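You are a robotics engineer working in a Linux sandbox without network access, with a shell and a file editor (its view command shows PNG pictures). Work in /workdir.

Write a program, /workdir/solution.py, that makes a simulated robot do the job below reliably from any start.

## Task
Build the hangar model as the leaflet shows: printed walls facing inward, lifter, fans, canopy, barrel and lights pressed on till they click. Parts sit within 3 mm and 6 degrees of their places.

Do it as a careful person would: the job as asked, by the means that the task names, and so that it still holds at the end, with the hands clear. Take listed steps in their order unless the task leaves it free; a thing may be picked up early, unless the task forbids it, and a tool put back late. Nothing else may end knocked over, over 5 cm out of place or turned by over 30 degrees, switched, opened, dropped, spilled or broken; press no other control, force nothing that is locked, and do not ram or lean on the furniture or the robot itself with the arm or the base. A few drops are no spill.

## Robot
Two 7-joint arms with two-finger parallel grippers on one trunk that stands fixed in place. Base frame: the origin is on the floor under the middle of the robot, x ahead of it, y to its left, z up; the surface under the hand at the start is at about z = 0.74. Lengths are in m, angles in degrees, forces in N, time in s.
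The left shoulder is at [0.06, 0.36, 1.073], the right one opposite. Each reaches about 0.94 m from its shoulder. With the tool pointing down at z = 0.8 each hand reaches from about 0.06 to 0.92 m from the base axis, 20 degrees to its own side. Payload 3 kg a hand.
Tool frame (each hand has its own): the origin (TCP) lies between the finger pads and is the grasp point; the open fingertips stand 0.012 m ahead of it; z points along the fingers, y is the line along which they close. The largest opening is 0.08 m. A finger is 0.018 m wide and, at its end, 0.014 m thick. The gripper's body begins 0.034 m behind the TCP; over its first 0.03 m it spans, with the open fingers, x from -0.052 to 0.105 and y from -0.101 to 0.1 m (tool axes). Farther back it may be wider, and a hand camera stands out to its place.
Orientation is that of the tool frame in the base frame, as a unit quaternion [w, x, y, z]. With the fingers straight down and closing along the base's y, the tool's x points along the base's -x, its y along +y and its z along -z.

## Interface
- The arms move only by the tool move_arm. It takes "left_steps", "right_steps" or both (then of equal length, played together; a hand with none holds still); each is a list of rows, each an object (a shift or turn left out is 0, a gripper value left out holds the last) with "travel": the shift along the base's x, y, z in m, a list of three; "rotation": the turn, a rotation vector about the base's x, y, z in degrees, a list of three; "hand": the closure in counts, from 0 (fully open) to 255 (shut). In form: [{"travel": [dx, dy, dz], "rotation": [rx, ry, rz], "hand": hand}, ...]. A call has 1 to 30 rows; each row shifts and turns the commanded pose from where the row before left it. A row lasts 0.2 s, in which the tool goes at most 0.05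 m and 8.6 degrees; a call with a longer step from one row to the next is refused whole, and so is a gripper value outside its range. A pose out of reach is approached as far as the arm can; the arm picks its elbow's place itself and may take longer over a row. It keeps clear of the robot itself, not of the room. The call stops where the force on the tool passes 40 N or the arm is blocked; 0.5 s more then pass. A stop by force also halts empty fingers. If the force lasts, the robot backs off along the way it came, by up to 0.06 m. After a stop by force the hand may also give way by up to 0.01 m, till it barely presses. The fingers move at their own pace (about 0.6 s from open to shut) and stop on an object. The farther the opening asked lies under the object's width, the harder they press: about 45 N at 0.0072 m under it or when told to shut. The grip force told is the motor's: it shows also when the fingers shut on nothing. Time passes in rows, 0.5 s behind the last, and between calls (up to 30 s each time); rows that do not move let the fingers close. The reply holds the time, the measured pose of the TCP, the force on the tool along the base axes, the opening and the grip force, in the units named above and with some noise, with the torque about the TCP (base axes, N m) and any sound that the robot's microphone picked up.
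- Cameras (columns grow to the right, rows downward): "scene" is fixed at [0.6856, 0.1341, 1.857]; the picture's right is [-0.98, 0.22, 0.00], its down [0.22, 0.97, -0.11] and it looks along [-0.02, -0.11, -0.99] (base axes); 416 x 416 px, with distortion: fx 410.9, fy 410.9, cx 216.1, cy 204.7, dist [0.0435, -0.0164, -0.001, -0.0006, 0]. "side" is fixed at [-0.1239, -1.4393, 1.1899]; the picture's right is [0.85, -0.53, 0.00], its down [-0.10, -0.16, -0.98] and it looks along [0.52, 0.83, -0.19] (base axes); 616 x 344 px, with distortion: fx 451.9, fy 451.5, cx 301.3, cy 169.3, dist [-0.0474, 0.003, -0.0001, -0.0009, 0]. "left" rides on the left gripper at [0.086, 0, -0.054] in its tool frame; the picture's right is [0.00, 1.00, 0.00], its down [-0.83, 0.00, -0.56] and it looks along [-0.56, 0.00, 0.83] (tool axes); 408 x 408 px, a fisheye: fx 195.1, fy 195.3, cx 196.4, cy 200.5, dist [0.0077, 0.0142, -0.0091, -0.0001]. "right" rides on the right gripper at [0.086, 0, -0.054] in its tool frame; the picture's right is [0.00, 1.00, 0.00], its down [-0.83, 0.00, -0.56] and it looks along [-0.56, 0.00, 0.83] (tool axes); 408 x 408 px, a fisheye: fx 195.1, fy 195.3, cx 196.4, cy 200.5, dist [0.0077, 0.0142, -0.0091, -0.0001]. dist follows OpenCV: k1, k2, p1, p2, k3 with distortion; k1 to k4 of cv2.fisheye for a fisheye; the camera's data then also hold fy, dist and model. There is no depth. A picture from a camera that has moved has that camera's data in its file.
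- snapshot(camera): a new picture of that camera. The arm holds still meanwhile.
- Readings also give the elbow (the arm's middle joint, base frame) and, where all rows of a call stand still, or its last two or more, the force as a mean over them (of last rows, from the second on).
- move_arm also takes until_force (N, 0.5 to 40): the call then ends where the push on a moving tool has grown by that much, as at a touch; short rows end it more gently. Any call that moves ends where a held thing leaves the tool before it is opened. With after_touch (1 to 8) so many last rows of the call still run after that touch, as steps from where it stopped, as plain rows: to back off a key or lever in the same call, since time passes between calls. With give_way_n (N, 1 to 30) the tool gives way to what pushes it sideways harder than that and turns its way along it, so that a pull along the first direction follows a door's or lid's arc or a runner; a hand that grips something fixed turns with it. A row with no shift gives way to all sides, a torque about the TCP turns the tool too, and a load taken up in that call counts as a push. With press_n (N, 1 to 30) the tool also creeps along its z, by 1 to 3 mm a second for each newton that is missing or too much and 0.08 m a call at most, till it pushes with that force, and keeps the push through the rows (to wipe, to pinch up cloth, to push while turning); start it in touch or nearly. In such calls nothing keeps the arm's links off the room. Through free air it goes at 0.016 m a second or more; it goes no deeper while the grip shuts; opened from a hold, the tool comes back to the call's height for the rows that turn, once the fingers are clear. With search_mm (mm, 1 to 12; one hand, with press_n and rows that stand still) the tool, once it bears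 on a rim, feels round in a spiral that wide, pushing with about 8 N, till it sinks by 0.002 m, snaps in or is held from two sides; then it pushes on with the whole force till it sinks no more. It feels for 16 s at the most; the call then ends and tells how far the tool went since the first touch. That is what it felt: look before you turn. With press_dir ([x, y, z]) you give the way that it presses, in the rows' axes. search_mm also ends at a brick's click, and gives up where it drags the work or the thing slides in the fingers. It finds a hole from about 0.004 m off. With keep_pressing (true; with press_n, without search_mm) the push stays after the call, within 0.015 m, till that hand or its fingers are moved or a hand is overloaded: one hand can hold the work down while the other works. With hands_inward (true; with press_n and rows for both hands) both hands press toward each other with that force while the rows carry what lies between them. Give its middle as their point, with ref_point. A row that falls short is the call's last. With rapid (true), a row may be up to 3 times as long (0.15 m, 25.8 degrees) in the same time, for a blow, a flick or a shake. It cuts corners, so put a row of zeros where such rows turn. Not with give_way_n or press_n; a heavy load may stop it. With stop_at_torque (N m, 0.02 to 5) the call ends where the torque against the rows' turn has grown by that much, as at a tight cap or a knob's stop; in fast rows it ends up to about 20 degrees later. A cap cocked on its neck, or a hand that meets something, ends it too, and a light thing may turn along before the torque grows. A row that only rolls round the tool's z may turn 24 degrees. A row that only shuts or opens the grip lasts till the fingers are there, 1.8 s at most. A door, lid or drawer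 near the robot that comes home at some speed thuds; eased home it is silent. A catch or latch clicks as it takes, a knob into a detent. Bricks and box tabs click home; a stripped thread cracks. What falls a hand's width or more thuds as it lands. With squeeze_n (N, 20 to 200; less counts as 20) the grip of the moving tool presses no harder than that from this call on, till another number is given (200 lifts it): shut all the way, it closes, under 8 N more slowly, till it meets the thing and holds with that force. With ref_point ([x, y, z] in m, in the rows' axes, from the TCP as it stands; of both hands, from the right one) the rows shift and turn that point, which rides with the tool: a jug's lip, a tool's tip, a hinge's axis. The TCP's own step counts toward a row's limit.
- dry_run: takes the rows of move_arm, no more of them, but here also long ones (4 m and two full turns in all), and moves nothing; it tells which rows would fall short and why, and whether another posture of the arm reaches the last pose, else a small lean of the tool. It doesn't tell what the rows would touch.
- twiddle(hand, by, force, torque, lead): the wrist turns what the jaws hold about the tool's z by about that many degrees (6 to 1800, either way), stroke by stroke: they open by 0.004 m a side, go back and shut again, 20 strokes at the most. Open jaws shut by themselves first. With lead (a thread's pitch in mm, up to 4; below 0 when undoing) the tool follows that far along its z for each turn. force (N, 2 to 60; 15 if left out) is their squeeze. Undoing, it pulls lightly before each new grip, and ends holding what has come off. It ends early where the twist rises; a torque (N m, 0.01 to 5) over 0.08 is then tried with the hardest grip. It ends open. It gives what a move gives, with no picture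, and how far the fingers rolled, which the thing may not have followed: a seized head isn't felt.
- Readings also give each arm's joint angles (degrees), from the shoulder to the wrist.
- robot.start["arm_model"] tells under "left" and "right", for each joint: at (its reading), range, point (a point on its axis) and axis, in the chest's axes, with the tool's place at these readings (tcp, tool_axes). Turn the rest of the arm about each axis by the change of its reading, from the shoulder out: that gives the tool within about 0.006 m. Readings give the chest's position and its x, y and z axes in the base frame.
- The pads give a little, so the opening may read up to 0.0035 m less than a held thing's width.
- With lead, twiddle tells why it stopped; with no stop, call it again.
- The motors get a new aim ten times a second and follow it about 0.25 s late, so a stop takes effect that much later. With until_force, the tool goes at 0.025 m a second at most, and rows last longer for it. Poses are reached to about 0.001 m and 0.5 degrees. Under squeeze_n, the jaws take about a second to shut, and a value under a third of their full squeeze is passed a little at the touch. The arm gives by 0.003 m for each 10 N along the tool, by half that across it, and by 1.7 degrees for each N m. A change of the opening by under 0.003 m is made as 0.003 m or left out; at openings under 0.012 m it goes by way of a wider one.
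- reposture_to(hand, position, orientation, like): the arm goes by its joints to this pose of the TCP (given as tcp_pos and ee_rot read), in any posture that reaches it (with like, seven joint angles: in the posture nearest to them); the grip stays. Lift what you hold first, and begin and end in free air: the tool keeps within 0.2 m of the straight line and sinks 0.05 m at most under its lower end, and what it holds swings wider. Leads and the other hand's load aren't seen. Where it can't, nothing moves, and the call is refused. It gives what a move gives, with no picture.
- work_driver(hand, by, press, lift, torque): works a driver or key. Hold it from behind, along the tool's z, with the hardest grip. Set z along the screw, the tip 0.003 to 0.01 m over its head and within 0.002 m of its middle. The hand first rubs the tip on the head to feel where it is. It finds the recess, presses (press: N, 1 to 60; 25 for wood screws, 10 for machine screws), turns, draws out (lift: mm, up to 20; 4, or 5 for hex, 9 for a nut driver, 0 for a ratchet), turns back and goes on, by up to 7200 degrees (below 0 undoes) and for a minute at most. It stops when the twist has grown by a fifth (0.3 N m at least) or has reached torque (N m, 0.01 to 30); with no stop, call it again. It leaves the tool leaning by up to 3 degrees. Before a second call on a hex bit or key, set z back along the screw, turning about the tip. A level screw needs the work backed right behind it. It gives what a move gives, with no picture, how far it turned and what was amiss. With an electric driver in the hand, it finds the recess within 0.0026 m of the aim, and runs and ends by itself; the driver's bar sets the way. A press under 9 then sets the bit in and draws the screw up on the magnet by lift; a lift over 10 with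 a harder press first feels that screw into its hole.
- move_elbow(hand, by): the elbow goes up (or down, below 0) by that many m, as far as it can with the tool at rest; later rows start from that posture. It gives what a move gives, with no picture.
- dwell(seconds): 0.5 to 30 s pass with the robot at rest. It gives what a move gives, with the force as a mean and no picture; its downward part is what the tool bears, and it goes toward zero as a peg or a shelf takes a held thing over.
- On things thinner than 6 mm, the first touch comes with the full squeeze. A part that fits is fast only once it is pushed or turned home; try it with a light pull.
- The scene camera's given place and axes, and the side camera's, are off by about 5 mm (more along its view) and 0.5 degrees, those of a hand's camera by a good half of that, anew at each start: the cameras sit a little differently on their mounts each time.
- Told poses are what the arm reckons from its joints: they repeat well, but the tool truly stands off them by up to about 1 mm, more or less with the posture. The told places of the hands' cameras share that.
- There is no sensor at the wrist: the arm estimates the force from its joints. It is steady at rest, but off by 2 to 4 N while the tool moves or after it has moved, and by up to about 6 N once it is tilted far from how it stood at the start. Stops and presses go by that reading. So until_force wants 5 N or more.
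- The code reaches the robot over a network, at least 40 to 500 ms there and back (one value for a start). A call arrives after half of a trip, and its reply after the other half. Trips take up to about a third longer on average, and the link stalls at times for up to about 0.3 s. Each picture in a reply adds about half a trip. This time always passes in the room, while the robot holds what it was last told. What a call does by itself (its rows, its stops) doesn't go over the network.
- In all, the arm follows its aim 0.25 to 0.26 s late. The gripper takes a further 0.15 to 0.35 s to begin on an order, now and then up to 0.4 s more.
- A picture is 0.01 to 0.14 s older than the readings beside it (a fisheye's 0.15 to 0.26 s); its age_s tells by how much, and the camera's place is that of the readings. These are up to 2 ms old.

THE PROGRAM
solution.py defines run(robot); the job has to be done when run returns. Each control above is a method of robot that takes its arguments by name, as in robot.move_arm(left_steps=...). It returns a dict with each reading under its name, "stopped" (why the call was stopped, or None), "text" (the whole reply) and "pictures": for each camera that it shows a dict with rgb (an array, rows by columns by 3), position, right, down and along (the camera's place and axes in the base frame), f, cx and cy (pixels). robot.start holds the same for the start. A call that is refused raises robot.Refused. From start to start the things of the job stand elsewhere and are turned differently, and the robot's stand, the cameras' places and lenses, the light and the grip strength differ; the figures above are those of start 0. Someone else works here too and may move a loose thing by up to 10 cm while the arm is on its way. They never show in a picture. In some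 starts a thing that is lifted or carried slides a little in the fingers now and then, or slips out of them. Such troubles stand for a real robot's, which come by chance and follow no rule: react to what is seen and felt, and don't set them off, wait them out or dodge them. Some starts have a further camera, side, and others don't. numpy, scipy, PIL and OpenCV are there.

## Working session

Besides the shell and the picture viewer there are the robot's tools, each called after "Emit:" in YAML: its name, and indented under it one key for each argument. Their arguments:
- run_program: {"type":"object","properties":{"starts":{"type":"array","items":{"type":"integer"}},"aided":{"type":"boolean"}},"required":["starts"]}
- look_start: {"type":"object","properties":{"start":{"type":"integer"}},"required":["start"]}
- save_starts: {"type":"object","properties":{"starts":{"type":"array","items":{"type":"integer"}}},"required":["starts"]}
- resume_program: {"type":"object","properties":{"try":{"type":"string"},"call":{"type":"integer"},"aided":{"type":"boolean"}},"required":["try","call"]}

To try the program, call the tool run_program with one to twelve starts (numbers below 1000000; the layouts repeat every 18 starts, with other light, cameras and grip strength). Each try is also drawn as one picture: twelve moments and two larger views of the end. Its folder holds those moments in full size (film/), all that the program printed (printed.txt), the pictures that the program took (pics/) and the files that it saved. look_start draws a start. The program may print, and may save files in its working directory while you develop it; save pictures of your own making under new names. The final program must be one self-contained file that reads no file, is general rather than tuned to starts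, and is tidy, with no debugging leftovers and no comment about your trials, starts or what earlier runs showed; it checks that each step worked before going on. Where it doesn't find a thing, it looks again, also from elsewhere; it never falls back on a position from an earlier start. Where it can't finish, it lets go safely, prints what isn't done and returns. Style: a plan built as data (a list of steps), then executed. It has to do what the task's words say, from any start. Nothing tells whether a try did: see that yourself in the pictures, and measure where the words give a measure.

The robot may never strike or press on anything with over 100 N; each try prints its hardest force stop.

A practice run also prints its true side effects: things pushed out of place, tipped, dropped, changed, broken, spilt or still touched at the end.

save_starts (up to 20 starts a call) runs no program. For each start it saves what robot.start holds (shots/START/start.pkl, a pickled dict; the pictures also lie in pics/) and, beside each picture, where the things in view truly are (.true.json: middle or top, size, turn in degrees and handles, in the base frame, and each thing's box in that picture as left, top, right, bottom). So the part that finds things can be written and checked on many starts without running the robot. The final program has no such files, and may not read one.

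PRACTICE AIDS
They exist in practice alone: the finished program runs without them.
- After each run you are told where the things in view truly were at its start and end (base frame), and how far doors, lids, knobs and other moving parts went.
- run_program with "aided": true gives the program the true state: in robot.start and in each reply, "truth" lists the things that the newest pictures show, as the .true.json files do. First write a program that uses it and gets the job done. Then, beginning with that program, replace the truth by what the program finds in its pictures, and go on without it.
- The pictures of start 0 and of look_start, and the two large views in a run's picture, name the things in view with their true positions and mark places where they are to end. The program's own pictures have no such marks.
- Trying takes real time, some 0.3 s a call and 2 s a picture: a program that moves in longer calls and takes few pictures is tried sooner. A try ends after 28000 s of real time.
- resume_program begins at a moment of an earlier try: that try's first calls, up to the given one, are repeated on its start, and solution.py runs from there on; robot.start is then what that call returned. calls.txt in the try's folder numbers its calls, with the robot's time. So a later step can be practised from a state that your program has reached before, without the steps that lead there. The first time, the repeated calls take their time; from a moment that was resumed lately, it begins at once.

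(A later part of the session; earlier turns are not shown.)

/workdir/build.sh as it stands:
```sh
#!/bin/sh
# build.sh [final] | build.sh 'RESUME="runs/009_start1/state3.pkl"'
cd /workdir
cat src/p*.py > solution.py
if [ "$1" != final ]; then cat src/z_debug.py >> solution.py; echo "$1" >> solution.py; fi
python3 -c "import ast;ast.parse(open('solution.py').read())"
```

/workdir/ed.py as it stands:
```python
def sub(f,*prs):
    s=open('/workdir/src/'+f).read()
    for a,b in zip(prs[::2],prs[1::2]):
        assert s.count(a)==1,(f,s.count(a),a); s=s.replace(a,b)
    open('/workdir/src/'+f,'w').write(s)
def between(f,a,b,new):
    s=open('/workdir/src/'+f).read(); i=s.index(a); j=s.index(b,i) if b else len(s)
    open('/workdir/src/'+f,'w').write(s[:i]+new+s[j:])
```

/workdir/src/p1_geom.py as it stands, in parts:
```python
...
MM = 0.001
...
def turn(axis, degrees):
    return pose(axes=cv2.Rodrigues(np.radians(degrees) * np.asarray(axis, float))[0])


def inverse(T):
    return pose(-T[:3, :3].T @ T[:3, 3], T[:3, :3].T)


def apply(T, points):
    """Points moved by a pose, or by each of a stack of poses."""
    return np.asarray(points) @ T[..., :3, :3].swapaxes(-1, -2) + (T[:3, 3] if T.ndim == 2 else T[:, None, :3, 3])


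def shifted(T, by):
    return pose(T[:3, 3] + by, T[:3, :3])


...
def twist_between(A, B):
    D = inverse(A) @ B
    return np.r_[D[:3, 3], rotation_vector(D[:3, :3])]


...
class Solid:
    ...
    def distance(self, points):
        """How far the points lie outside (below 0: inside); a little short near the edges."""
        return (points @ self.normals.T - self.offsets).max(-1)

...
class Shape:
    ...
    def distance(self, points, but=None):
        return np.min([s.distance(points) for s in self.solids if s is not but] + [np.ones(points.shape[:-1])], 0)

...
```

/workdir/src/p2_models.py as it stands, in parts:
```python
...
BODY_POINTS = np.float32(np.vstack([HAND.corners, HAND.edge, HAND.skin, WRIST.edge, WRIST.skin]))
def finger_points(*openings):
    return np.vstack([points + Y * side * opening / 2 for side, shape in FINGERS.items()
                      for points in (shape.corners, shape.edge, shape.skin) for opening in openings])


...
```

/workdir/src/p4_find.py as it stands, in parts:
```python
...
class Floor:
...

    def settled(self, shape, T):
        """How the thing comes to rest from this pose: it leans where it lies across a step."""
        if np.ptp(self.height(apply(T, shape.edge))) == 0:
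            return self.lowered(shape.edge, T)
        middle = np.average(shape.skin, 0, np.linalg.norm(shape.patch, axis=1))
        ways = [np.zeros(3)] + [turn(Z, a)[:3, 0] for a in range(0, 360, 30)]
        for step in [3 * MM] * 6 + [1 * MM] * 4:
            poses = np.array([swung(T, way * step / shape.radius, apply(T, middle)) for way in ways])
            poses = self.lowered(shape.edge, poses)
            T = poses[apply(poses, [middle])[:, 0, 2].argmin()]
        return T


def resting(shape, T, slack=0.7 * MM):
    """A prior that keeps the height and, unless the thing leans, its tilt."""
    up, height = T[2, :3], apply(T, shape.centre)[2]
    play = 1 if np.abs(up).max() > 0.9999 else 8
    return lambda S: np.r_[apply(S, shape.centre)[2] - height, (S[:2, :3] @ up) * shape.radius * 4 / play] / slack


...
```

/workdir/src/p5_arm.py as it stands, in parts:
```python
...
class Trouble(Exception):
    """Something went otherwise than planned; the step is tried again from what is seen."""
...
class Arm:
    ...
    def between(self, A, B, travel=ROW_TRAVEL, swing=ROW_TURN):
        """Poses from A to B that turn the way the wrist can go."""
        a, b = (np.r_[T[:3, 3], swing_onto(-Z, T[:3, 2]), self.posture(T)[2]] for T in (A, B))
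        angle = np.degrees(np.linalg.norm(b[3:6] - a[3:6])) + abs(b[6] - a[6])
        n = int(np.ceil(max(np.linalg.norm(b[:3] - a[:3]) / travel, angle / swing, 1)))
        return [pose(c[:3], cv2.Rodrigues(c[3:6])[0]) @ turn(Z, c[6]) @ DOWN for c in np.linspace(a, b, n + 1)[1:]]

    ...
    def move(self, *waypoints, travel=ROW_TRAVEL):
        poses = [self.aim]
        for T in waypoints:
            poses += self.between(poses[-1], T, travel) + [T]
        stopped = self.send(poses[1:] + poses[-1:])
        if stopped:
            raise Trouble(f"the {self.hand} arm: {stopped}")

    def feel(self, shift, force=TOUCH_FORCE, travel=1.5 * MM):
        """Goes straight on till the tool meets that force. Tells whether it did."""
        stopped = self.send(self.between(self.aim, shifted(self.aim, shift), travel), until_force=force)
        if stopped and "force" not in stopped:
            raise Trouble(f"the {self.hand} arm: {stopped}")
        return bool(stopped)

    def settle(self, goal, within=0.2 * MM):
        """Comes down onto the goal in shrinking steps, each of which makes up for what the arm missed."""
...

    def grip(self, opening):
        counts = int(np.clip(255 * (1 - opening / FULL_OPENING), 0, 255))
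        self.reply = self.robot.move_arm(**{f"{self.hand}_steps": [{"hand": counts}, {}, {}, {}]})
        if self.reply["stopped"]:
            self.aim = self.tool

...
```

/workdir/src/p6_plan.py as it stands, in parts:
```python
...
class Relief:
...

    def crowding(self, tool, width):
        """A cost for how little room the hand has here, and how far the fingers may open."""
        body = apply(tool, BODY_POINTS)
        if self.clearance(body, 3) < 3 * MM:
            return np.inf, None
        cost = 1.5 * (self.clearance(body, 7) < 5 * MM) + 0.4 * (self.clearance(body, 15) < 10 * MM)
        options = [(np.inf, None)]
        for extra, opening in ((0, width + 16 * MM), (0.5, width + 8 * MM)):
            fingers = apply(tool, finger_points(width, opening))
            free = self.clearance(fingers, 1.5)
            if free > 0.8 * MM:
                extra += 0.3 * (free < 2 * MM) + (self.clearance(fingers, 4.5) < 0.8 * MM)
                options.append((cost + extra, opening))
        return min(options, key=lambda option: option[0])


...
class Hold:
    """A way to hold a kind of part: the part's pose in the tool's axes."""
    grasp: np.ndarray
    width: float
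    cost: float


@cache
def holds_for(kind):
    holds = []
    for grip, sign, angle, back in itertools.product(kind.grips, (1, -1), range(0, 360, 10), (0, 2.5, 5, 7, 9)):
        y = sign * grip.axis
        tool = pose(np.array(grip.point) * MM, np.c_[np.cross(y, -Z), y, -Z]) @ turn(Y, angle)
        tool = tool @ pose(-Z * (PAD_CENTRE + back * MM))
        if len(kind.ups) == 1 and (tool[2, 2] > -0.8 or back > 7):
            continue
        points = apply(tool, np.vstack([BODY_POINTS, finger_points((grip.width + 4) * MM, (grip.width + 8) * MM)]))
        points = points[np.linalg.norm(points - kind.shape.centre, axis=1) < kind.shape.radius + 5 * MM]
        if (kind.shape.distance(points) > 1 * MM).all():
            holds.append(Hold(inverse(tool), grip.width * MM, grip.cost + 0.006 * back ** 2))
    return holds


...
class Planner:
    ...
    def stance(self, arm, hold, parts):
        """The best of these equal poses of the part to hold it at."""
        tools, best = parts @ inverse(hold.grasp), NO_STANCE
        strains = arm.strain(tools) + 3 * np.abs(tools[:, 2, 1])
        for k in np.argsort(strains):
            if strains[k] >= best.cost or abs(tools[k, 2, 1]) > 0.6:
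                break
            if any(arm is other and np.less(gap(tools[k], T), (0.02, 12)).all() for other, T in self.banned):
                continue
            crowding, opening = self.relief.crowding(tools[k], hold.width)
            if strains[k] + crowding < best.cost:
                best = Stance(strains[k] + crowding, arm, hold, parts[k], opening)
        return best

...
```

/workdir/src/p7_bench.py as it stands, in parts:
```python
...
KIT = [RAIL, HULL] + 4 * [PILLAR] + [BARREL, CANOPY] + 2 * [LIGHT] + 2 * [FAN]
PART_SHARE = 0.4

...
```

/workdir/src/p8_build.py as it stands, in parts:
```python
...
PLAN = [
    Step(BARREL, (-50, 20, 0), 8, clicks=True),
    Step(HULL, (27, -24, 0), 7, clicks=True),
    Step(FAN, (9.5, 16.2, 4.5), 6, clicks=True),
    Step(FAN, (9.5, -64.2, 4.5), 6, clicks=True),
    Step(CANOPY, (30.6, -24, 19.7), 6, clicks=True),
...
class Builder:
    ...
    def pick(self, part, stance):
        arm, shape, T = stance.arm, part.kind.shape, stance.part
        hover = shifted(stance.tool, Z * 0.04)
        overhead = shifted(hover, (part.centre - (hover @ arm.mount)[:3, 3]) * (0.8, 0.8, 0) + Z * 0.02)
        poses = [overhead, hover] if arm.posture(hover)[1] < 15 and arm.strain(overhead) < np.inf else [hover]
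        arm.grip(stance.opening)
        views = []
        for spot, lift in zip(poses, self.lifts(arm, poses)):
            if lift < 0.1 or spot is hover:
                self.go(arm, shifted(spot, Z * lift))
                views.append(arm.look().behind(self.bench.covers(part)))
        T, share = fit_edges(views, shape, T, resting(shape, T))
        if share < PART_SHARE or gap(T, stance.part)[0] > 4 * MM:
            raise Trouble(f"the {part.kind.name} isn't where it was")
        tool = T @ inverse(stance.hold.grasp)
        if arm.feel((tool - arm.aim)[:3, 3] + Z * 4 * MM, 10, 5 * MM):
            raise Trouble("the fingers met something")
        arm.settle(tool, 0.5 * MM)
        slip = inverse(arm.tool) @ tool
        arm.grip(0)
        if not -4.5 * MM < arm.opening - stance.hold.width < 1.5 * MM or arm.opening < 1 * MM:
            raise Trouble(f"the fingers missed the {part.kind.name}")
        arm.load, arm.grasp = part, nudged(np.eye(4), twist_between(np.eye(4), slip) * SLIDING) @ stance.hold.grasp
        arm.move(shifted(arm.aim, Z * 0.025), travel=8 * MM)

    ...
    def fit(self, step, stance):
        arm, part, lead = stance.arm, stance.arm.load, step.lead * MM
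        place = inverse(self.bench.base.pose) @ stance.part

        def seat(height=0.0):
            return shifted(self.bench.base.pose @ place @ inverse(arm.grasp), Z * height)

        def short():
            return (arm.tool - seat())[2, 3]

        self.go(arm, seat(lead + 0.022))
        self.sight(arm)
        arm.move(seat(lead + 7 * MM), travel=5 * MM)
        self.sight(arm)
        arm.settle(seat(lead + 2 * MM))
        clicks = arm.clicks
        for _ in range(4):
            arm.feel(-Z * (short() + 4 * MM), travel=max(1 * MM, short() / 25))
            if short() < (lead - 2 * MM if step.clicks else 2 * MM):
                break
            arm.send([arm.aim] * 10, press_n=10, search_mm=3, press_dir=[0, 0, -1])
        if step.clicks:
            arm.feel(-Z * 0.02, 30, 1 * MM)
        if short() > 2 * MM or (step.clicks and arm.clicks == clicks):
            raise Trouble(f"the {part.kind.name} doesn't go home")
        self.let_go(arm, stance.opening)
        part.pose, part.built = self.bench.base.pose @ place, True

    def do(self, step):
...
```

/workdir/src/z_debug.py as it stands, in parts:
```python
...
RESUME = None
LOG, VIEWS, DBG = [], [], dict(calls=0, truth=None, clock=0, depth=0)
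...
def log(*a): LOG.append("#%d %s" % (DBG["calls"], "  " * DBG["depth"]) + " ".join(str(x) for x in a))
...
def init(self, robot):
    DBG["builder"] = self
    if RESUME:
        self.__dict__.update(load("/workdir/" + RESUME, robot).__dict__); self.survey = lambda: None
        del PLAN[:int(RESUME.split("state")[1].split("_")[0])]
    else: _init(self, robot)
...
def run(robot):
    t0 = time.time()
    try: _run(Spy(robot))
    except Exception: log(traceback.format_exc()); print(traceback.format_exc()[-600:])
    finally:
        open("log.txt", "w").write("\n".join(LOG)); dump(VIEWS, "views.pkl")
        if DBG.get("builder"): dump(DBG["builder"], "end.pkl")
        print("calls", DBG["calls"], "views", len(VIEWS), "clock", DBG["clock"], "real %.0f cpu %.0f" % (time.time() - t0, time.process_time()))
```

```bash
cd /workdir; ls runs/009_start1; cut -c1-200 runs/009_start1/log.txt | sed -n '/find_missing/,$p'
```

```text
calls.txt
end.pkl
film
film.png
log.txt
pics
printed.txt
solution.py
state0_68.pkl
state1_104.pkl
trouble121.pkl
views.pkl
#43   find_missing [v1 v3 v5 v6 v7 v8]
#43     fit find_mat mat (663.4 -90.0 750.0 y-90.0 t0.0) [0.52 1.19 -0.02 | -0.00 -0.00 0.01] 0.68
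#44   . l move 22 [ 110.79 -447.15  -71.58] -> [ 499.9 -107.3  930.5] F [0.4, 1.0, 0.3] op80.1  
#45   look v19
#46   . l move 14 [ 20.52 268.47   0.  ] -> [521.  161.7 931.1] F [-0.9, -0.5, 0.0] op80.1  
#47   look v20
#48   . l move 15 [197.53 204.89   0.  ] -> [718.2 366.7 931.2] F [0.2, 0.1, -0.1] op80.1  
#49   look v21
#50   . l move 13 [ 138.64 -181.82   24.26] -> [856.7 184.8 955.6] F [-0.4, 0.5, 0.4] op80.1  
#51   look v22
#52   . l move 11 [-143.22  -35.51  -24.26] -> [713.7 149.5 930.9] F [0.9, 1.5, -0.7] op80.1  
#53   look v23
#54   . l move 12 [ -29.85 -190.07    0.  ] -> [683.7 -40.8 931.2] F [0.6, 0.3, 0.0] op80.1  
#55   look v24
#56   . l move 22 [-294.42  381.2    71.58] -> [ 389.5  339.8 1002.8] F [1.6, 0.8, -0.9] op80.1  
#57   . r move 16 [126.19 237.85 -73.33] -> [ 517.4 -102.3  928.9] F [-0.9, -0.2, -0.5] op80.1  
#58   look v25
#59   . r move 15 [  10.52 -286.94    0.  ] -> [ 527.7 -389.4  928.8] F [0.6, 0.8, -1.1] op80.1  
#60   look v26
#61   . r move 14 [ 185.56 -191.89    0.  ] -> [ 713.1 -580.8  928.4] F [0.4, -1.7, -0.7] op80.1  
#62   look v27
#63   . r move 13 [146.23 182.48  23.82] -> [ 859.6 -398.4  952.7] F [-1.7, -2.3, 0.1] op80.1  
#64   look v28
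#65   . r move 11 [-141.6    34.07  -23.82] -> [ 718.  -364.3  929.2] F [-0.8, -0.8, -1.5] op80.1  
#66   look v29
#67   . r move 12 [-23.44 194.96   0.  ] -> [ 694.9 -169.3  928.6] F [0.5, -0.4, -2.0] op80.1  
#68   look v30
#68   find_missing [v19 v20 v21 v22 v23 v24]
#68 PARTS 
      mat(663.4 -90.0 750.0 y-90.0 t0.0) 
      base(663.1 -89.8 765.8 y-89.8 t0.1) 
      leaflet(840.2 -85.5 740.0 y-90.0 t0.0) 
      holder(698.5 184.8 749.6 y89.8 t0.0) 
      window wall(750.5 184.6 755.6 y-90.2 t0.0) 
      pipe wall(698.5 184.8 755.6 y-90.2 t0.0) 
      door wall(646.5 184.9 755.6 y-90.2 t0.0) 
      rail(736.1 -365.4 750.4 y-89.9 t0.1) 
      lifter(560.9 -297.6 750.2 y28.9 t0.1) 
      pillar(542.8 -79.3 749.3 y-107.6 t0.2) 
      pillar(722.6 264.1 749.8 y128.7 t0.1) 
      pillar(592.6 280.0 749.8 y-15.7 t0.1) 
      pillar(663.0 105.1 750.0 y86.1 t0.2) 
      canopy(652.4 -234.9 750.7 y171.6 t0.2) 
      barrel(703.0 -440.4 749.9 y55.4 t0.1) 
      light(641.7 -288.5 749.8 y-122.5 t0.3) 
      light(576.5 -441.1 750.1 y-6.0 t0.1) 
      fan(706.9 -502.5 740.2 y18.1 t0.2) 
      fan(604.3 -499.9 739.8 y150.6 t0.1)
#68 STEP 0 barrel(-50, 20, 0) clock 172
#68 plan [barrel(703.0 -440.4 749.9 y55.4 t0.1)] (682.9 -39.8 765.7 y-89.8 t0.1)
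#70 = [barrel(703.0 -440.4 749.9 y55.4 t0.1) T1.4 right(703.0 -440.4 771.4 y175.4 t0.1) c0.6 op38 > right(682.9 -39.7 787.2 y-89.8 t0.1) c0.8 op38 True] 0.2s
#70 study barrel(703.0 -440.4 749.9 y55.4 t0.1)
#71   . r move 4 [0. 0. 0.] hand=0 -> [ 694.9 -169.3  928.6] F [0.5, -0.4, -2.0] op80.1  
#72   . r move 15 [  53.3  -196.36 -110.03] -> [ 748.5 -366.   818.6] F [2.0, -1.0, 0.5] op80.1  
#73   look v31
#74   . r move 11 [ -19.91 -158.42    0.  ] -> [ 727.9 -523.9  819. ] F [0.9, -3.5, -0.5] op80.1  
#75   look v32
#76   . r move 9 [60.14 72.94  0.  ] -> [ 788.2 -450.9  819. ] F [0.5, -1.6, -0.2] op80.1  
#77   look v33
#77   locate barrel(703.0 -440.4 749.9 y55.4 t0.1) [v31 v32 v33] 0.04
#77   = True 0.8s
#77 plan [barrel(703.3 -439.7 750.5 y127.1 t0.3)] (682.9 -39.8 765.7 y-89.8 t0.1)
#79 = [barrel(703.3 -439.7 750.5 y127.1 t0.3) T1.4 right(703.3 -439.8 772.0 y172.0 t0.3) c0.6 op38 > right(682.9 -39.7 787.2 y-89.8 t0.1) c0.8 op38 True] 0.1s
#79 pick barrel(703.3 -439.7 750.5 y127.1 t0.3) right(703.3 -439.8 772.0 y172.0 t0.3) c0.6 op38
#80   . r move 4 [0. 0. 0.] hand=135 -> [ 788.1 -451.   819.1] F [0.7, -1.8, -0.2] op37.8  
#81   . r move 7 [-16.63   2.03  12.46] -> [ 771.4 -449.   831.4] F [0.0, -3.1, -0.7] op37.8  
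#82   look v34
#83   . r move 8 [-66.92   9.54 -20.  ] -> [ 704.3 -439.6  811.6] F [1.5, -1.5, -2.0] op37.8  
#84   look v35
#84   fit pick barrel (702.9 -439.8 750.6 y-9.3 t0.5) [-0.38 -0.12 0.10 | -0.05 -0.49 -1.31] 0.70
#85   . r move 8 [ -0.57  -0.02 -35.9 ] until_force=10 -> [ 703.9 -439.4  775.6] F [-0.8, -0.8, -1.2] op37.8  
#86   . r move 3 [-1.12 -0.46 -1.5 ] -> [ 703.  -440.5  774.1] F [1.3, -2.1, -2.1] op37.8  
#87   . r move 3 [-0.22  0.64 -1.  ] -> [ 702.4 -439.9  772.9] F [0.0, -4.1, -1.6] op37.8  
#88   . r move 4 [0. 0. 0.] hand=255 -> [ 702.4 -439.9  773. ] F [0.1, -4.0, -1.6] op21.8  
#89   . r move 6 [ 0.  0. 25.] -> [ 702.4 -439.9  798. ] F [0.0, -2.4, -1.6] op21.8  
#89 fit barrel(-50, 20, 0) right(682.9 -39.7 787.2 y-89.8 t0.1) c0.8 op38
#90   . r move 22 [-18.55 399.56  19.44] -> [683.9 -40.3 817.2] F [1.0, -1.2, -3.0] op21.8  
#90   sight right
#91     look v36
#91     fit sight base (663.0 -89.7 766.0 y-89.8 t0.2) [-0.13 -0.05 0.23 | 0.09 -0.09 0.03] 0.75
#91     fit sight barrel (683.8 -39.6 794.5 y90.2 t0.9) [0.40 0.17 -0.36 | -0.02 -1.12 0.00] 0.89
#92   . r move 5 [  0.06   0.21 -14.45] -> [683.9 -40.1 802.5] F [-0.2, -3.2, -2.0] op21.6  
#92   sight right
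#93     look v37
#93     fit sight base (662.8 -89.8 766.0 y-89.8 t0.2) [0.06 -0.22 -0.00 | -0.04 -0.01 0.00] 0.75
#93     fit sight barrel (683.9 -39.7 779.8 y90.2 t0.5) [0.06 -0.07 0.02 | -0.04 -0.30 -0.00] 0.89
#94   . r move 3 [-1.21  0.22 -1.96] -> [682.8 -40.3 801.3] F [0.7, -0.8, -2.8] op21.6  
#95   . r move 3 [-0.11  0.42 -1.76] -> [683.7 -39.7 799.3] F [2.0, -0.8, -1.0] op21.6  
#96   . r move 3 [-1.01 -0.18 -0.26] -> [682.3 -39.6 799.3] F [1.7, -1.1, -2.4] op21.6  
#97   . r move 3 [ 0.39 -0.28 -0.76] -> [682.5 -39.7 797.7] F [-1.3, -1.7, -2.0] op21.6  
#98   . r move 3 [ 0.19 -0.18  0.84] -> [682.9 -40.4 798.9] F [-0.1, -2.7, -3.3] op21.6  
#99   . r move 15 [  0.     0.   -14.36] until_force=8 -> [683.1 -39.8 795.3] F [0.8, -0.5, -1.0] op21.8  stopped in row 8 (right hand): the force on the tool changed by as much as was asked; the comm
#100   . r move 10 [0. 0. 0.] press_n=10 search_mm=3 press_dir=[0, 0, -1] -> [682.  -41.1 793.9] F [-1.6, -2.0, 1.9] op21.6  stopped in row 10 (right hand): it sank and bears again, or is held from tw
#101   . r move 10 [ 0.    0.   -9.36] until_force=8 -> [682.  -41.  793.9] F [1.0, 0.0, 0.9] op21.6  stopped in row 6 (right hand): the force on the tool changed by as much as was asked; the commande
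#102   . r move 21 [  0.   0. -20.] until_force=30 -> [682.7 -40.7 788.6] F [-0.8, -1.8, 3.2] op21.6 snap stopped in row 21 (right hand): the force on the tool changed by as much as was asked; the com
#102   let_go right 0.0375
#103     . r move 4 [0. 0. 0.] hand=135 -> [682.6 -40.7 787.6] F [0.4, -3.5, -0.9] op37.6  
#104     . r move 5 [ 0.  0. 35.] -> [682.6 -41.  823.2] F [-0.3, -2.0, -3.8] op37.6  
#104 STEP 1 lifter(27, -24, 0) clock 245
#104 plan [lifter(560.9 -297.6 750.2 y28.9 t0.1)] (638.9 -116.8 766.0 y-89.8 t0.2)
#106 = [lifter(560.9 -297.6 750.2 y28.9 t0.1) T3.2 right(553.1 -302.0 768.2 y-151.1 t0.1) c0.5 op48 > right(403.2 -227.5 758.5 y180.0 t0.0) c0.4 op48 False] 0.4s
#106 study lifter(560.9 -297.6 750.2 y28.9 t0.1)
#107   . r move 4 [0. 0. 0.] hand=0 -> [682.6 -41.  823.1] F [-0.4, -2.1, -4.0] op79.9  
#108   . r move 18 [ -97.78 -170.67   19.32] -> [ 584.6 -211.2  842.2] F [0.9, -0.9, -0.5] op79.9  
#109   look v38
#110   . r move 11 [  20.34 -164.48    0.  ] -> [ 605.3 -375.7  842.7] F [-2.7, -2.5, 0.3] op79.9  
#111   look v39
#112   . r move 9 [40.42 88.54  0.  ] -> [ 645.4 -287.4  842. ] F [0.1, -2.6, -1.4] op79.9  
#113   look v40
#113   locate lifter(560.9 -297.6 750.2 y28.9 t0.1) [v38 v39 v40] 0.04
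#113   = True 0.6s
#113 plan [lifter(560.9 -297.7 750.0 y28.7 t0.2)] (638.9 -116.8 766.0 y-89.8 t0.2)
#115 = [lifter(560.9 -297.7 750.0 y28.7 t0.2) T3.2 right(553.1 -301.9 768.1 y-151.3 t0.2) c0.5 op48 > right(403.2 -227.5 758.5 y180.0 t0.0) c0.4 op48 False] 0.2s
#115 pick lifter(560.9 -297.7 750.0 y28.7 t0.2) right(553.1 -301.9 768.1 y-151.3 t0.2) c0.5 op48
#116   . r move 4 [0. 0. 0.] hand=102 -> [ 645.4 -287.5  842. ] F [0.0, -2.6, -1.3] op48.0  
#117   . r move 9 [-26.15  21.18 -14.85] -> [ 619.4 -265.5  827.7] F [1.0, -2.6, 0.0] op48.0  
#118   look v41
#119   . r move 9 [-65.76 -35.41 -20.  ] -> [ 553.8 -301.6  807.3] F [0.0, -1.8, -2.2] op48.0  
#120   look v42
#120   fit pick lifter (560.5 -297.4 750.3 y28.8 t0.6) [-0.20 0.44 0.27 | 0.02 0.37 0.13] 0.78
#121   . r move 8 [ -0.27   0.32 -35.67] until_force=10 -> [ 553.9 -301.8  776.1] F [1.2, -1.7, 0.4] op48.0  stopped in row 8 (right hand): the force on the tool changed by as much as was asked; the c
#121   TROUBLE the fingers met something
#121 Traceback (most recent call last):
  File "solution.py", line 1741, in run
    try: _run(Spy(robot))
         ~~~~^^^^^^^^^^^^
  File "solution.py", line 1633, in run
    builder.do(step)
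    ~~~~~~~~~~^^^^^^
  File "solution.py", line 1736, in do
    log("STEP", k, S(step), "clock %.0f" % DBG["clock"]); return _do(self, step)
                                                                 ~~~^^^^^^^^^^^^
  File "solution.py", line 1620, in do
    self.pick(part, transfer.pick)
    ~~~~~~~~~^^^^^^^^^^^^^^^^^^^^^
  File "solution.py", line 1698, in g
    try: r = f(self, *a, **k)
             ~^^^^^^^^^^^^^^^
  File "solution.py", line 1549, in pick
    raise Trouble("the fingers met something")
<run_path>.Trouble: the fingers met something
```

```bash
cd /workdir && python3 - <<'E'
from ed import *
sub('p6_plan.py','def crowding(self, tool, width):','def crowding(self, tool, hold):',
'''        for extra, opening in ((0, width + 16 * MM), (0.5, width + 8 * MM)):
            fingers = apply(tool, finger_points(width, opening))
''','''        for opening in hold.openings:
            fingers, extra = apply(tool, finger_points(hold.width, opening)), 0.5 * (opening < hold.width + 10 * MM)
''','''    width: float
    cost: float
''','''    width: float
    openings: list
    cost: float
''','''        points = apply(tool, np.vstack([BODY_POINTS, finger_points((grip.width + 4) * MM, (grip.width + 8) * MM)]))
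        points = points[np.linalg.norm(points - kind.shape.centre, axis=1) < kind.shape.radius + 5 * MM]
        if (kind.shape.distance(points) > 1 * MM).all():
            holds.append(Hold(inverse(tool), grip.width * MM, grip.cost + 0.006 * back ** 2))
''','''        openings = [opening for opening in (grip.width + np.array([16, 8])) * MM
                    if kind.shape.distance(apply(tool, finger_points(opening))).min() > 2.5 * MM]
        points = apply(tool, np.vstack([BODY_POINTS, finger_points((grip.width + 4) * MM)]))
        points = points[np.linalg.norm(points - kind.shape.centre, axis=1) < kind.shape.radius + 5 * MM]
        if openings and (kind.shape.distance(points) > 1 * MM).all():
            holds.append(Hold(inverse(tool), grip.width * MM, openings, grip.cost + 0.006 * back ** 2))
''','crowding(tools[k], hold.width)','crowding(tools[k], hold)')
E
./build.sh 'RESUME="runs/009_start1/state1_104.pkl"'; sed -n '100,106p' runs/009_start1/calls.txt | cut -c1-150
```

```text
100 234.5 s move_arm
101 236.5 s move_arm
102 241.4 s move_arm
103 243.4 s move_arm
104 245.3 s move_arm
105 245.9 s dry_run
106 246.2 s dry_run
```

Emit:
resume_program:
  try: "009_start1"
  call: 104
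  aided: true

```text
start 1: the program ran to its end; ended at 578 s after 176 calls; force stops 0; side effects: none; picture: runs/010_start1/film.png
truly, at the start (base frame, m): grooved pillar middle [0.662, 0.105, 0.785], turned 86.0 degrees; grooved pillar middle [0.543, -0.079, 0.785], turned 163.0 degrees; grooved pillar middle [0.592, 0.28, 0.785], turned -16.0 degrees; grooved pillar middle [0.722, 0.264, 0.785], turned -52.0 degrees; door wall panel middle [0.646, 0.185, 0.79], turned -90.0 degrees; pipe wall panel middle [0.698, 0.185, 0.79], turned -90.0 degrees; window wall panel middle [0.75, 0.185, 0.79], turned -90.0 degrees; corner rail middle [0.735, -0.365, 0.755], turned -90.0 degrees; warning light middle [0.641, -0.288, 0.76], turned -86.0 degrees; warning light middle [0.576, -0.441, 0.76], turned -121.0 degrees; lifter hull middle [0.561, -0.297, 0.763], turned 29.0 degrees; cockpit canopy middle [0.652, -0.235, 0.757], turned 172.0 degrees; fuel barrel middle [0.703, -0.44, 0.765], turned -90.0 degrees; lift fan middle [0.604, -0.5, 0.747], turned -67.0 degrees; lift fan middle [0.706, -0.502, 0.746], turned 170.0 degrees; slotted wall holder middle [0.698, 0.185, 0.76], turned -90.0 degrees
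truly, at the end (base frame, m): grooved pillar middle [0.662, 0.105, 0.785], turned 86.0 degrees; grooved pillar middle [0.543, -0.079, 0.785], turned 163.0 degrees; grooved pillar middle [0.592, 0.28, 0.785], turned -16.0 degrees; grooved pillar middle [0.722, 0.264, 0.785], turned -52.0 degrees; door wall panel middle [0.646, 0.185, 0.79], turned -90.0 degrees; pipe wall panel middle [0.698, 0.185, 0.79], turned -90.0 degrees; window wall panel middle [0.75, 0.185, 0.79], turned -90.0 degrees; corner rail middle [0.735, -0.365, 0.755], turned -90.0 degrees; warning light middle [0.641, -0.288, 0.76], turned -87.0 degrees; warning light middle [0.576, -0.441, 0.76], turned -121.0 degrees; lifter hull middle [0.638, -0.116, 0.779], turned -90.0 degrees; cockpit canopy middle [0.591, -0.249, 0.757], turned -177.0 degrees; fuel barrel middle [0.683, -0.038, 0.781], turned 10.0 degrees; lift fan middle [0.597, -0.098, 0.778], turned 18.0 degrees; lift fan middle [0.679, -0.098, 0.778], turned 83.0 degrees; hangar project board middle [0.663, -0.09, 0.745], turned -90.0 degrees
#176 trouble: the fingers missed the canopy
 builder.do(step)
    ~~~~~~~~~~^^^^^^
  File "solution.py", line 1739, in do
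    log("STEP", k, S(step), "clock %.0f" % DBG["clock"]); return _do(self, step)
                                                                 ~~~^^^^^^^^^^^^
  File "solution.py", line 1623, in do
    self.pick(part, transfer.pick)
    ~~~~~~~~~^^^^^^^^^^^^^^^^^^^^^
  File "solution.py", line 1701, in g
    try: r = f(self, *a, **k)
             ~^^^^^^^^^^^^^^^
  File "solution.py", line 1557, in pick
    raise Trouble(f"the fingers missed the {part.kind.name}")
<run_path>.Trouble: the fingers missed the canopy

calls 176 views 35 clock 578.2 real 294 cpu 18
```

```bash
cd /workdir && cat > lg.sh <<'E'
#!/bin/sh
# lg.sh run from to : compact log
d=$(ls -d /workdir/runs/$1* | head -1)
awk -v a=${2:-0} -v b=${3:-99999} '{n=substr($1,2)+0; if(substr($1,1,1)=="#") c=n; if(c>=a&&c<=b) print}' $d/log.txt | grep -v ' look v' | sed -E 's/stopped in row ([0-9]+) \((left|right) hand\): /STOP\1 /; s/the force on the tool changed.*/force/; s/ +/ /g; s/press_dir=\[0, 0, -1\]//; s/until_force/uf/; s/ move / /; s/it sank and bears.*/sank/' | cut -c1-${4:-170}
E
chmod +x lg.sh; ./lg.sh 010 | grep -v "plan\|= \[" | awk '/ fit (lifter|fan|canopy)\(|set_down|pick canopy/{p=1} /STEP|study/{p=0} p||/STEP|locate|= True|fit pick/'
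```

```text
#0 STEP 1 lifter(27, -24, 0) clock 0
#9 locate lifter(560.9 -297.6 750.2 y28.9 t0.1) [v0 v1 v2] 0.04
#9 = True 0.6s
#16 fit pick lifter (560.7 -297.4 750.1 y28.8 t0.4) [0.10 0.11 -0.19 | -0.01 0.28 -0.06] 0.78
#21 set_down right(403.2 -227.5 761.0 y-0.0 t0.0) c0.7 op48
#22 . r 25 [-164.83 65.23 -19.94] -> [ 403.1 -227.9 776.5] F [0.1, -1.0, -2.4] op31.2 
#23 . r 11 [ 0. 0. -16.] uf=6 -> [ 403. -227.8 762.1] F [2.0, -1.8, 0.4] op31.2 STOP11 force
#23 let_go right 0.048
#24 . r 4 [0. 0. 0.] hand=102 -> [ 403. -227.8 762.1] F [1.6, -1.8, 1.2] op48.2 
#25 . r 5 [ 0. 0. 35.] -> [ 402.9 -227.8 797.2] F [-0.3, -0.7, -2.3] op48.2 
#34 locate lifter(412.1 -227.8 740.8 y-179.9 t0.1) [v5 v6 v7] 0.04
#34 = True 0.6s
#41 fit pick lifter (412.9 -228.0 739.9 y-179.6 t0.4) [-0.22 -0.19 0.06 | 0.06 0.26 0.04] 0.73
#45 fit lifter(27, -24, 0) right(638.9 -125.8 786.5 y-89.8 t0.2) c1.1 op48
#46 . r 19 [234.92 101.96 47.85] -> [ 638.9 -125.8 834.7] F [0.9, -0.5, -0.2] op31.2 
#47 . r 4 [ 0. 0. -17.47] uf=12 -> [ 639.5 -126. 817.4] F [-0.1, -2.2, -0.8] op31.2 
#47 sight right
#48 fit sight base (662.4 -90.0 765.6 y-89.7 t0.1) [0.28 -0.41 -0.38 | -0.02 0.18 0.08] 0.75
#48 fit sight lifter (639.3 -117.3 794.9 y-89.9 t0.7) [-0.16 -0.17 0.08 | 0.01 0.94 0.04] 0.57
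#49 . r 6 [ -0.18 -0.17 -15.43] -> [ 638.5 -125.7 801.8] F [-1.1, -1.1, -0.2] op31.2 
#49 sight right
#50 fit sight base (662.2 -89.9 765.9 y-89.7 t0.1) [-0.13 -0.15 0.29 | -0.00 0.02 -0.01] 0.72
#50 fit sight lifter (638.3 -117.3 779.3 y-89.8 t0.1) [0.08 -0.03 0.04 | -0.02 0.02 0.04] 0.57
#51 . r 3 [ 0.04 0.35 -2.42] -> [ 638.6 -125.7 799.8] F [-0.7, -0.7, -1.1] op31.2 
#52 . r 3 [-0.06 0.35 -1.42] -> [ 638.6 -125.9 798.6] F [-2.5, -1.1, -0.7] op31.2 
#53 . r 3 [-0.06 0.55 -0.72] -> [ 639.3 -125.1 797.3] F [-0.1, -3.0, -0.9] op31.2 
#54 . r 3 [-0.76 -0.25 0.08] -> [ 638. -124.8 797.3] F [-1.5, -1.0, -0.8] op31.2 
#55 . r 3 [ 0.54 -0.55 0.08] -> [ 638.8 -125.9 796.9] F [-1.2, -0.3, -1.6] op31.2 
#56 . r 13 [ 0. 0. -12.52] uf=8 -> [ 638.8 -125.7 793.3] F [-0.5, 0.8, -0.3] op31.2 STOP10 force
#57 . r 21 [ 0. 0. -20.] uf=30 -> [ 638.6 -125.5 788. ] F [0.2, -3.9, 1.2] op31.2 snap STOP19 force
#57 let_go right 0.048
#58 . r 4 [0. 0. 0.] hand=102 -> [ 638.8 -125.8 787.3] F [-0.5, -4.2, 0.7] op48.2 
#59 . r 5 [ 0. 0. 35.] -> [ 638.3 -126.1 822.7] F [-0.4, -0.1, -0.8] op48.2 
#59 STEP 2 fan(9.5, 16.2, 4.5) clock 354
#68 locate fan(706.9 -502.5 740.2 y18.1 t0.2) [v12 v13 v14] 0.04
#68 = True 0.6s
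#73 fit pick fan (706.1 -501.0 740.2 y102.5 t1.0) [0.37 0.16 -0.04 | 0.11 -0.78 7.25] 0.65
#80 fit fan(9.5, 16.2, 4.5) right(674.3 -100.5 789.2 y-164.7 t20.1) c1.5 op37
#81 . r 22 [-33.25 403.68 59.72] -> [ 674.1 -101.4 843.2] F [-0.8, -2.4, 0.6] op19.6 
#82 . r 6 [ 0. 0. -26.28] uf=12 -> [ 674.4 -101.1 817.2] F [0.4, -3.0, 0.5] op19.6 
#82 sight right
#83 fit sight base (662.6 -89.9 766.3 y-89.7 t0.1) [0.01 0.42 0.44 | -0.11 -0.09 0.06] 0.65
#83 fit sight fan (678.4 -100.1 798.2 y15.1 t0.3) [0.00 -0.02 -0.18 | -0.02 0.14 -0.00] 0.42
#84 . r 5 [ 0.42 0.04 -14.39] -> [ 674.6 -101.2 802.7] F [-1.2, -0.3, 1.4] op19.6 
#84 sight right
#85 fit sight base (662.6 -89.8 766.5 y-89.7 t0.1) [-0.17 -0.08 0.13 | -0.03 -0.01 0.01] 0.61
#85 fit sight fan (678.6 -100.2 783.6 y15.1 t0.3) [0.03 0.08 -0.04 | 0.02 -0.09 0.00] 0.36
#86 . r 3 [ 0.32 0.94 -2.63] -> [ 675.1 -100.5 799.8] F [-1.1, -2.8, 0.9] op19.6 
#87 . r 3 [-0.18 0.24 -0.73] -> [ 675. -100.8 799. ] F [0.0, -3.8, 1.8] op19.6 
#88 . r 3 [-0.08 0.54 -0.43] -> [ 675. -100.9 799.1] F [0.7, -3.5, 0.0] op19.6 
#89 . r 3 [-0.08 0.64 -1.03] -> [ 675.2 -100.7 798.6] F [-0.5, -4.9, 1.0] op19.6 
#90 . r 3 [-0.28 0.44 -0.53] -> [ 674.9 -100.7 798.5] F [2.9, -4.6, 1.9] op19.6 
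#91 . r 13 [ 0. 0. -12.43] uf=8 -> [ 675.1 -100.7 795.4] F [-0.5, -5.1, 0.8] op19.6 STOP6 force
#92 . r 10 [0. 0. 0.] press_n=10 search_mm=3  -> [ 675.1 -100.4 791.9] F [-1.1, -2.5, 1.8] op19.6 snap STOP10 sank
#93 . r 6 [ 0. 0. -5.83] uf=8 -> [ 675.2 -100.4 791.6] F [-1.2, -2.2, 2.3] op19.6 STOP6 force
#94 . r 21 [ 0. 0. -20.] uf=30 -> [ 675.9 -100.4 790.1] F [-1.4, -1.5, 4.0] op19.6 STOP18 force
#94 let_go right 0.037
#95 . r 4 [0. 0. 0.] hand=137 -> [ 675.4 -101. 789.4] F [-1.7, -0.9, 1.1] op36.5 
#96 . r 5 [ 0. 0. 35.] -> [ 674.7 -100.8 824.2] F [-0.2, -2.9, -1.3] op36.5 
#96 STEP 3 fan(9.5, -64.2, 4.5) clock 430
#105 locate fan(604.3 -499.9 739.8 y150.6 t0.1) [v18 v19 v20] 0.04
#105 = True 0.6s
#112 fit pick fan (603.3 -500.8 742.9 y-87.8 t4.5) [-0.57 -0.01 0.09 | 1.76 3.31 4.62] 0.51
#116 set_down right(416.5 -290.5 759.2 y180.0 t20.0) c0.9 op37
#117 . r 21 [-186.39 211.94 -12.92] -> [ 417.9 -292.1 776.1] F [0.4, -2.2, -2.0] op19.4 
#118 . r 11 [ 0. 0. -16.] uf=6 -> [ 417.5 -292. 764.4] F [1.2, -0.7, -1.8] op19.4 STOP10 force
#118 let_go right 0.037
#119 . r 4 [0. 0. 0.] hand=137 -> [ 417.6 -292. 764.4] F [1.3, -0.8, -1.8] op37.4 
#120 . r 5 [ 0. 0. 35.] -> [ 417.4 -291.5 799.5] F [1.0, -1.0, -0.8] op37.4 
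#129 locate fan(413.1 -292.0 743.1 y-0.2 t0.2) [v23 v24 v25] 0.04
#129 = True 0.6s
#136 fit pick fan (413.3 -292.0 741.2 y11.7 t0.8) [-0.14 0.19 0.08 | 0.30 -0.26 -6.14] 0.54
#140 fit fan(9.5, -64.2, 4.5) right(598.4 -99.6 786.5 y-164.7 t0.1) c0.9 op37
#141 . r 15 [187.45 190.91 33.81] -> [ 600.2 -100.8 817. ] F [0.8, -2.7, 0.0] op20.0 
#142 . r 1 [ 0. 0. -1.2] uf=12 -> [ 599.8 -100.7 816.1] F [0.9, -1.8, 0.3] op20.0 
#142 sight right
#143 fit sight base (662.5 -89.6 766.4 y-89.7 t0.2) [-0.11 -0.02 -0.04 | 0.19 -0.05 -0.02] 0.64
#143 fit sight fan (599.5 -100.8 798.3 y15.4 t0.5) [-0.02 -0.03 -0.55 | 0.02 -0.17 -0.00] 0.52
#144 . r 5 [ -0.03 0.2 -14.69] -> [ 600.4 -100.4 801.9] F [-0.1, -1.1, -0.4] op20.0 
#144 sight right
#145 fit sight base (662.9 -89.6 766.3 y-89.7 t0.1) [-0.04 0.34 -0.15 | -0.03 0.10 -0.03] 0.64
#145 fit sight fan (600.2 -100.4 784.0 y15.4 t0.8) [0.16 0.04 -0.07 | 0.03 -0.30 0.00] 0.53
#146 . r 3 [-1.3 1.08 -3.34] -> [598.8 -99.5 798.5] F [1.2, -0.7, -0.9] op20.0 
#147 . r 3 [ 0.3 0.18 -0.94] -> [598.4 -99.4 797.8] F [0.3, -1.7, -0.5] op20.0 
#148 . r 3 [ 0.7 0.08 -0.74] -> [598.9 -99.5 797. ] F [-3.3, -3.0, -0.9] op20.0 
#149 . r 3 [ 0.2 0.18 -0.44] -> [598.9 -99.4 796.7] F [-2.5, -4.1, 0.6] op20.0 
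#150 . r 3 [ 0.2 0.08 -0.14] -> [599. -99.4 796.6] F [-3.6, -2.9, 1.6] op20.0 
#151 . r 13 [ 0. 0. -12.04] uf=8 -> [599.1 -99.1 795.3] F [-2.9, -6.2, 0.9] op20.0 STOP7 force
#152 . r 10 [0. 0. 0.] press_n=10 search_mm=3  -> [ 597.8 -100. 789.7] F [1.5, -0.7, -0.5] op20.0 snap STOP10 sank
#153 . r 6 [ 0. 0. -5.14] uf=8 -> [597.8 -99.9 789.7] F [2.2, -0.2, -1.2] op20.0 STOP5 force
#154 . r 21 [ 0. 0. -20.] uf=30 -> [598.9 -99.5 786.9] F [-2.5, 0.1, 3.1] op20.0 STOP17 force
#154 let_go right 0.037
#155 . r 4 [0. 0. 0.] hand=137 -> [ 598.2 -100. 785.8] F [0.3, -2.1, 0.2] op37.0 
#156 . r 5 [ 0. 0. 35.] -> [597.3 -99.9 820.7] F [0.6, -2.3, -0.2] op37.0 
#156 STEP 4 canopy(30.6, -24, 19.7) clock 546
#165 locate canopy(652.4 -234.9 750.7 y171.6 t0.2) [v30 v31 v32] 0.04
#165 = True 1.6s
#167 pick canopy(652.1 -234.8 750.2 y171.8 t0.5) right(652.0 -235.0 764.7 y-98.2 t0.5) c0.7 op42
#168 . r 4 [0. 0. 0.] hand=121 -> [ 735. -217.5 881. ] F [0.3, -1.4, -1.7] op42.0 
#169 . r 15 [-73.04 50.34 -32.93] -> [ 662. -167.5 847.6] F [0.4, -2.6, -0.3] op42.0 
#171 . r 9 [-10.16 -67.33 -43.88] -> [ 651.9 -234.8 804.1] F [1.3, -2.1, -1.1] op42.0 
#172 fit pick canopy (652.1 -234.7 750.3 y172.1 t0.6) [0.02 -0.10 0.15 | -0.16 -0.15 0.32] 0.40
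#173 . r 8 [ 0.03 0.06 -35.84] uf=10 -> [ 652.1 -234.3 767.7] F [0.4, -1.1, -0.3] op42.0 
#174 . r 3 [-0.02 -0.6 -0.89] -> [ 651.9 -235.6 766.8] F [-0.1, -1.8, -1.1] op42.0 
#175 . r 3 [ 0.18 0.7 -0.99] -> [ 652. -234.7 766. ] F [1.1, -2.3, -1.5] op42.0 
#176 . r 4 [0. 0. 0.] hand=255 -> [ 652.1 -234.7 766.1] F [1.1, -2.2, -1.5] op0.0 
#176 TROUBLE the fingers missed the canopy
#176 Traceback (most recent call last):
 File "solution.py", line 1744, in run
 try: _run(Spy(robot))
 ~~~~^^^^^^^^^^^^
 File "solution.py", line 1636, in run
 builder.do(step)
 ~~~~~~~~~~^^^^^^
 File "solution.py", line 1739, in do
 log("STEP", k, S(step), "clock %.0f" % DBG["clock"]); return _do(self, step)
```

```bash
cd /workdir
python3 - <<'E'
from ed import *
between('p5_arm.py','    def settle','    def grip','''    def settle(self, goal, point=(0, 0, 0), within=0.15 * MM):
        """Comes down toward the goal in small steps, each of which makes up for what the point (tool axes) missed."""
        for rest in np.array([3, 2.3, 1.7, 1.2, 0.8, 0.4, 0]) * MM:
            roll = np.degrees(twist_between(self.tool, goal)[5])
            miss = apply(goal, point) - apply(self.tool @ turn(Z, roll), point)
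            if np.linalg.norm(miss[:2]) < within and abs(roll) < within / MM and miss[2] > -3 * MM:
                return
            self.move(shifted(self.aim @ turn(Z, roll), np.r_[miss[:2], min(0, miss[2] + rest)]), travel=5 * MM)

''')
sub('p8_build.py','''        if arm.feel((tool - arm.aim)[:3, 3] + Z * 4 * MM, 10, 5 * MM):
            raise Trouble("the fingers met something")
        arm.settle(tool, 0.5 * MM)
''','''        if arm.feel((tool - arm.aim)[:3, 3] + Z * 3 * MM, 10, 5 * MM):
            raise Trouble("the fingers met something")
        arm.move(shifted(tool, (arm.aim - arm.tool)[:3, 3]), travel=2 * MM)
''','arm.settle(seat(lead + 2 * MM))','arm.settle(seat(lead + 1.5 * MM), arm.grasp[:3, 3])',
'''        builder.do(step)
''','''        for _ in range(3):
            try:
                builder.do(step)
                break
            except Trouble:
                for arm in builder.arms:
                    if arm.load:
                        raise
                    arm.grip(arm.opening + 0.01)
                    arm.move(shifted(arm.aim, Z * 0.04))
''')
sub('p4_find.py','slack=0.7 * MM','slack=0.15 * MM')
sub('p7_bench.py','PART_SHARE = 0.4','PART_SHARE = 0.33')
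E
ls runs/010_start1; head -3 runs/010_start1/calls.txt; tail -2 runs/010_start1/calls.txt; ./build.sh 'RESUME="runs/010_start1/state4_156.pkl"'
```

```text
calls.txt
end.pkl
film
film.png
log.txt
pics
printed.txt
solution.py
state1_0.pkl
state2_59.pkl
state3_96.pkl
state4_156.pkl
trouble176.pkl
views.pkl
1 0.2 s snapshot
2 0.6 s snapshot
3 3.0 s move_arm
279 576.0 s move_arm
280 578.2 s move_arm
```

```bash
cd /workdir && python3 - <<'E'
from ed import *
sub('z_debug.py','''        del PLAN[''','''        DBG["calls"] = int(RESUME.split("_")[-1][:-4])
        del PLAN[''','print(traceback.format_exc()[-600:])','print(traceback.format_exc()[-250:])')
E
cp runs/010_start1/state4_156.pkl v/state4_260.pkl; ./build.sh 'RESUME="v/state4_260.pkl"'
```

```text
(no output)
```

Emit:
resume_program:
  try: "010_start1"
  call: 260
  aided: true

```text
start 1: the program ran to its end; ended at 1024 s after 292 calls; force stops 0; side effects: none; picture: runs/011_start1/film.png
truly, at the start (base frame, m): grooved pillar middle [0.662, 0.105, 0.785], turned 86.0 degrees; grooved pillar middle [0.543, -0.079, 0.785], turned 163.0 degrees; grooved pillar middle [0.592, 0.28, 0.785], turned -16.0 degrees; grooved pillar middle [0.722, 0.264, 0.785], turned -52.0 degrees; door wall panel middle [0.646, 0.185, 0.79], turned -90.0 degrees; pipe wall panel middle [0.698, 0.185, 0.79], turned -90.0 degrees; window wall panel middle [0.75, 0.185, 0.79], turned -90.0 degrees; corner rail middle [0.735, -0.365, 0.755], turned -90.0 degrees; warning light middle [0.641, -0.288, 0.76], turned -86.0 degrees; warning light middle [0.576, -0.441, 0.76], turned -121.0 degrees; lifter hull middle [0.561, -0.297, 0.763], turned 29.0 degrees; cockpit canopy middle [0.652, -0.235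, 0.757], turned 172.0 degrees; fuel barrel middle [0.703, -0.44, 0.765], turned -90.0 degrees; lift fan middle [0.604, -0.5, 0.747], turned -67.0 degrees; lift fan middle [0.706, -0.502, 0.746], turned 170.0 degrees; slotted wall holder middle [0.698, 0.185, 0.76], turned -90.0 degrees
truly, at the end (base frame, m): grooved pillar middle [0.722, -0.088, 0.801], turned -180.0 degrees; grooved pillar middle [0.723, 0.006, 0.801], turned 90.0 degrees; grooved pillar middle [0.628, 0.006, 0.801], turned 0.0 degrees; grooved pillar middle [0.413, 0.044, 0.775], turned -45.0 degrees; door wall panel middle [0.646, 0.185, 0.79], turned -90.0 degrees; pipe wall panel middle [0.698, 0.185, 0.79], turned -90.0 degrees; window wall panel middle [0.75, 0.185, 0.79], turned -90.0 degrees; corner rail middle [0.736, -0.365, 0.755], turned -90.0 degrees; warning light middle [0.641, -0.288, 0.76], turned -86.0 degrees; warning light middle [0.576, -0.441, 0.76], turned -121.0 degrees; lifter hull middle [0.639, -0.116, 0.779], turned -90.0 degrees; cockpit canopy middle [0.638, -0.12, 0.793], turned -90.0 degrees; fuel barrel middle [0.683, -0.038, 0.781], turned 10.0 degrees; lift fan middle [0.598, -0.098, 0.778], turned 18.0 degrees; lift fan middle [0.68, -0.098, 0.778], turned 83.0 degrees
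#279 trouble: the fingers missed the canopy
#448 trouble: no way to take the pillar
#458 trouble: no way to take the pillar
#468 trouble: no way to take the pillar
#475 trouble: no clear way
#482 trouble: no clear way
#489 trouble: no clear way
#496 trouble: no clear way
#503 trouble: no clear way
#510 trouble: no clear way
#518 trouble: no clear way
#526 trouble: no clear way
#534 trouble: no clear way
#541 trouble: no clear way
#548 trouble: no clear way
on.py", line 1645, in run
    arm.move(shifted(arm.aim, Z * 0.04))
    ~~~~~~~~^^^^^^^^^^^^^^^^^^^^^^^^^^^^
  File "solution.py", line 987, in move
    raise Trouble(f"the {self.hand} arm: {stopped}")
<run_path>.Trouble: the right arm: it fell short

calls 552 views 38 clock 1023.9 real 488 cpu 21
```

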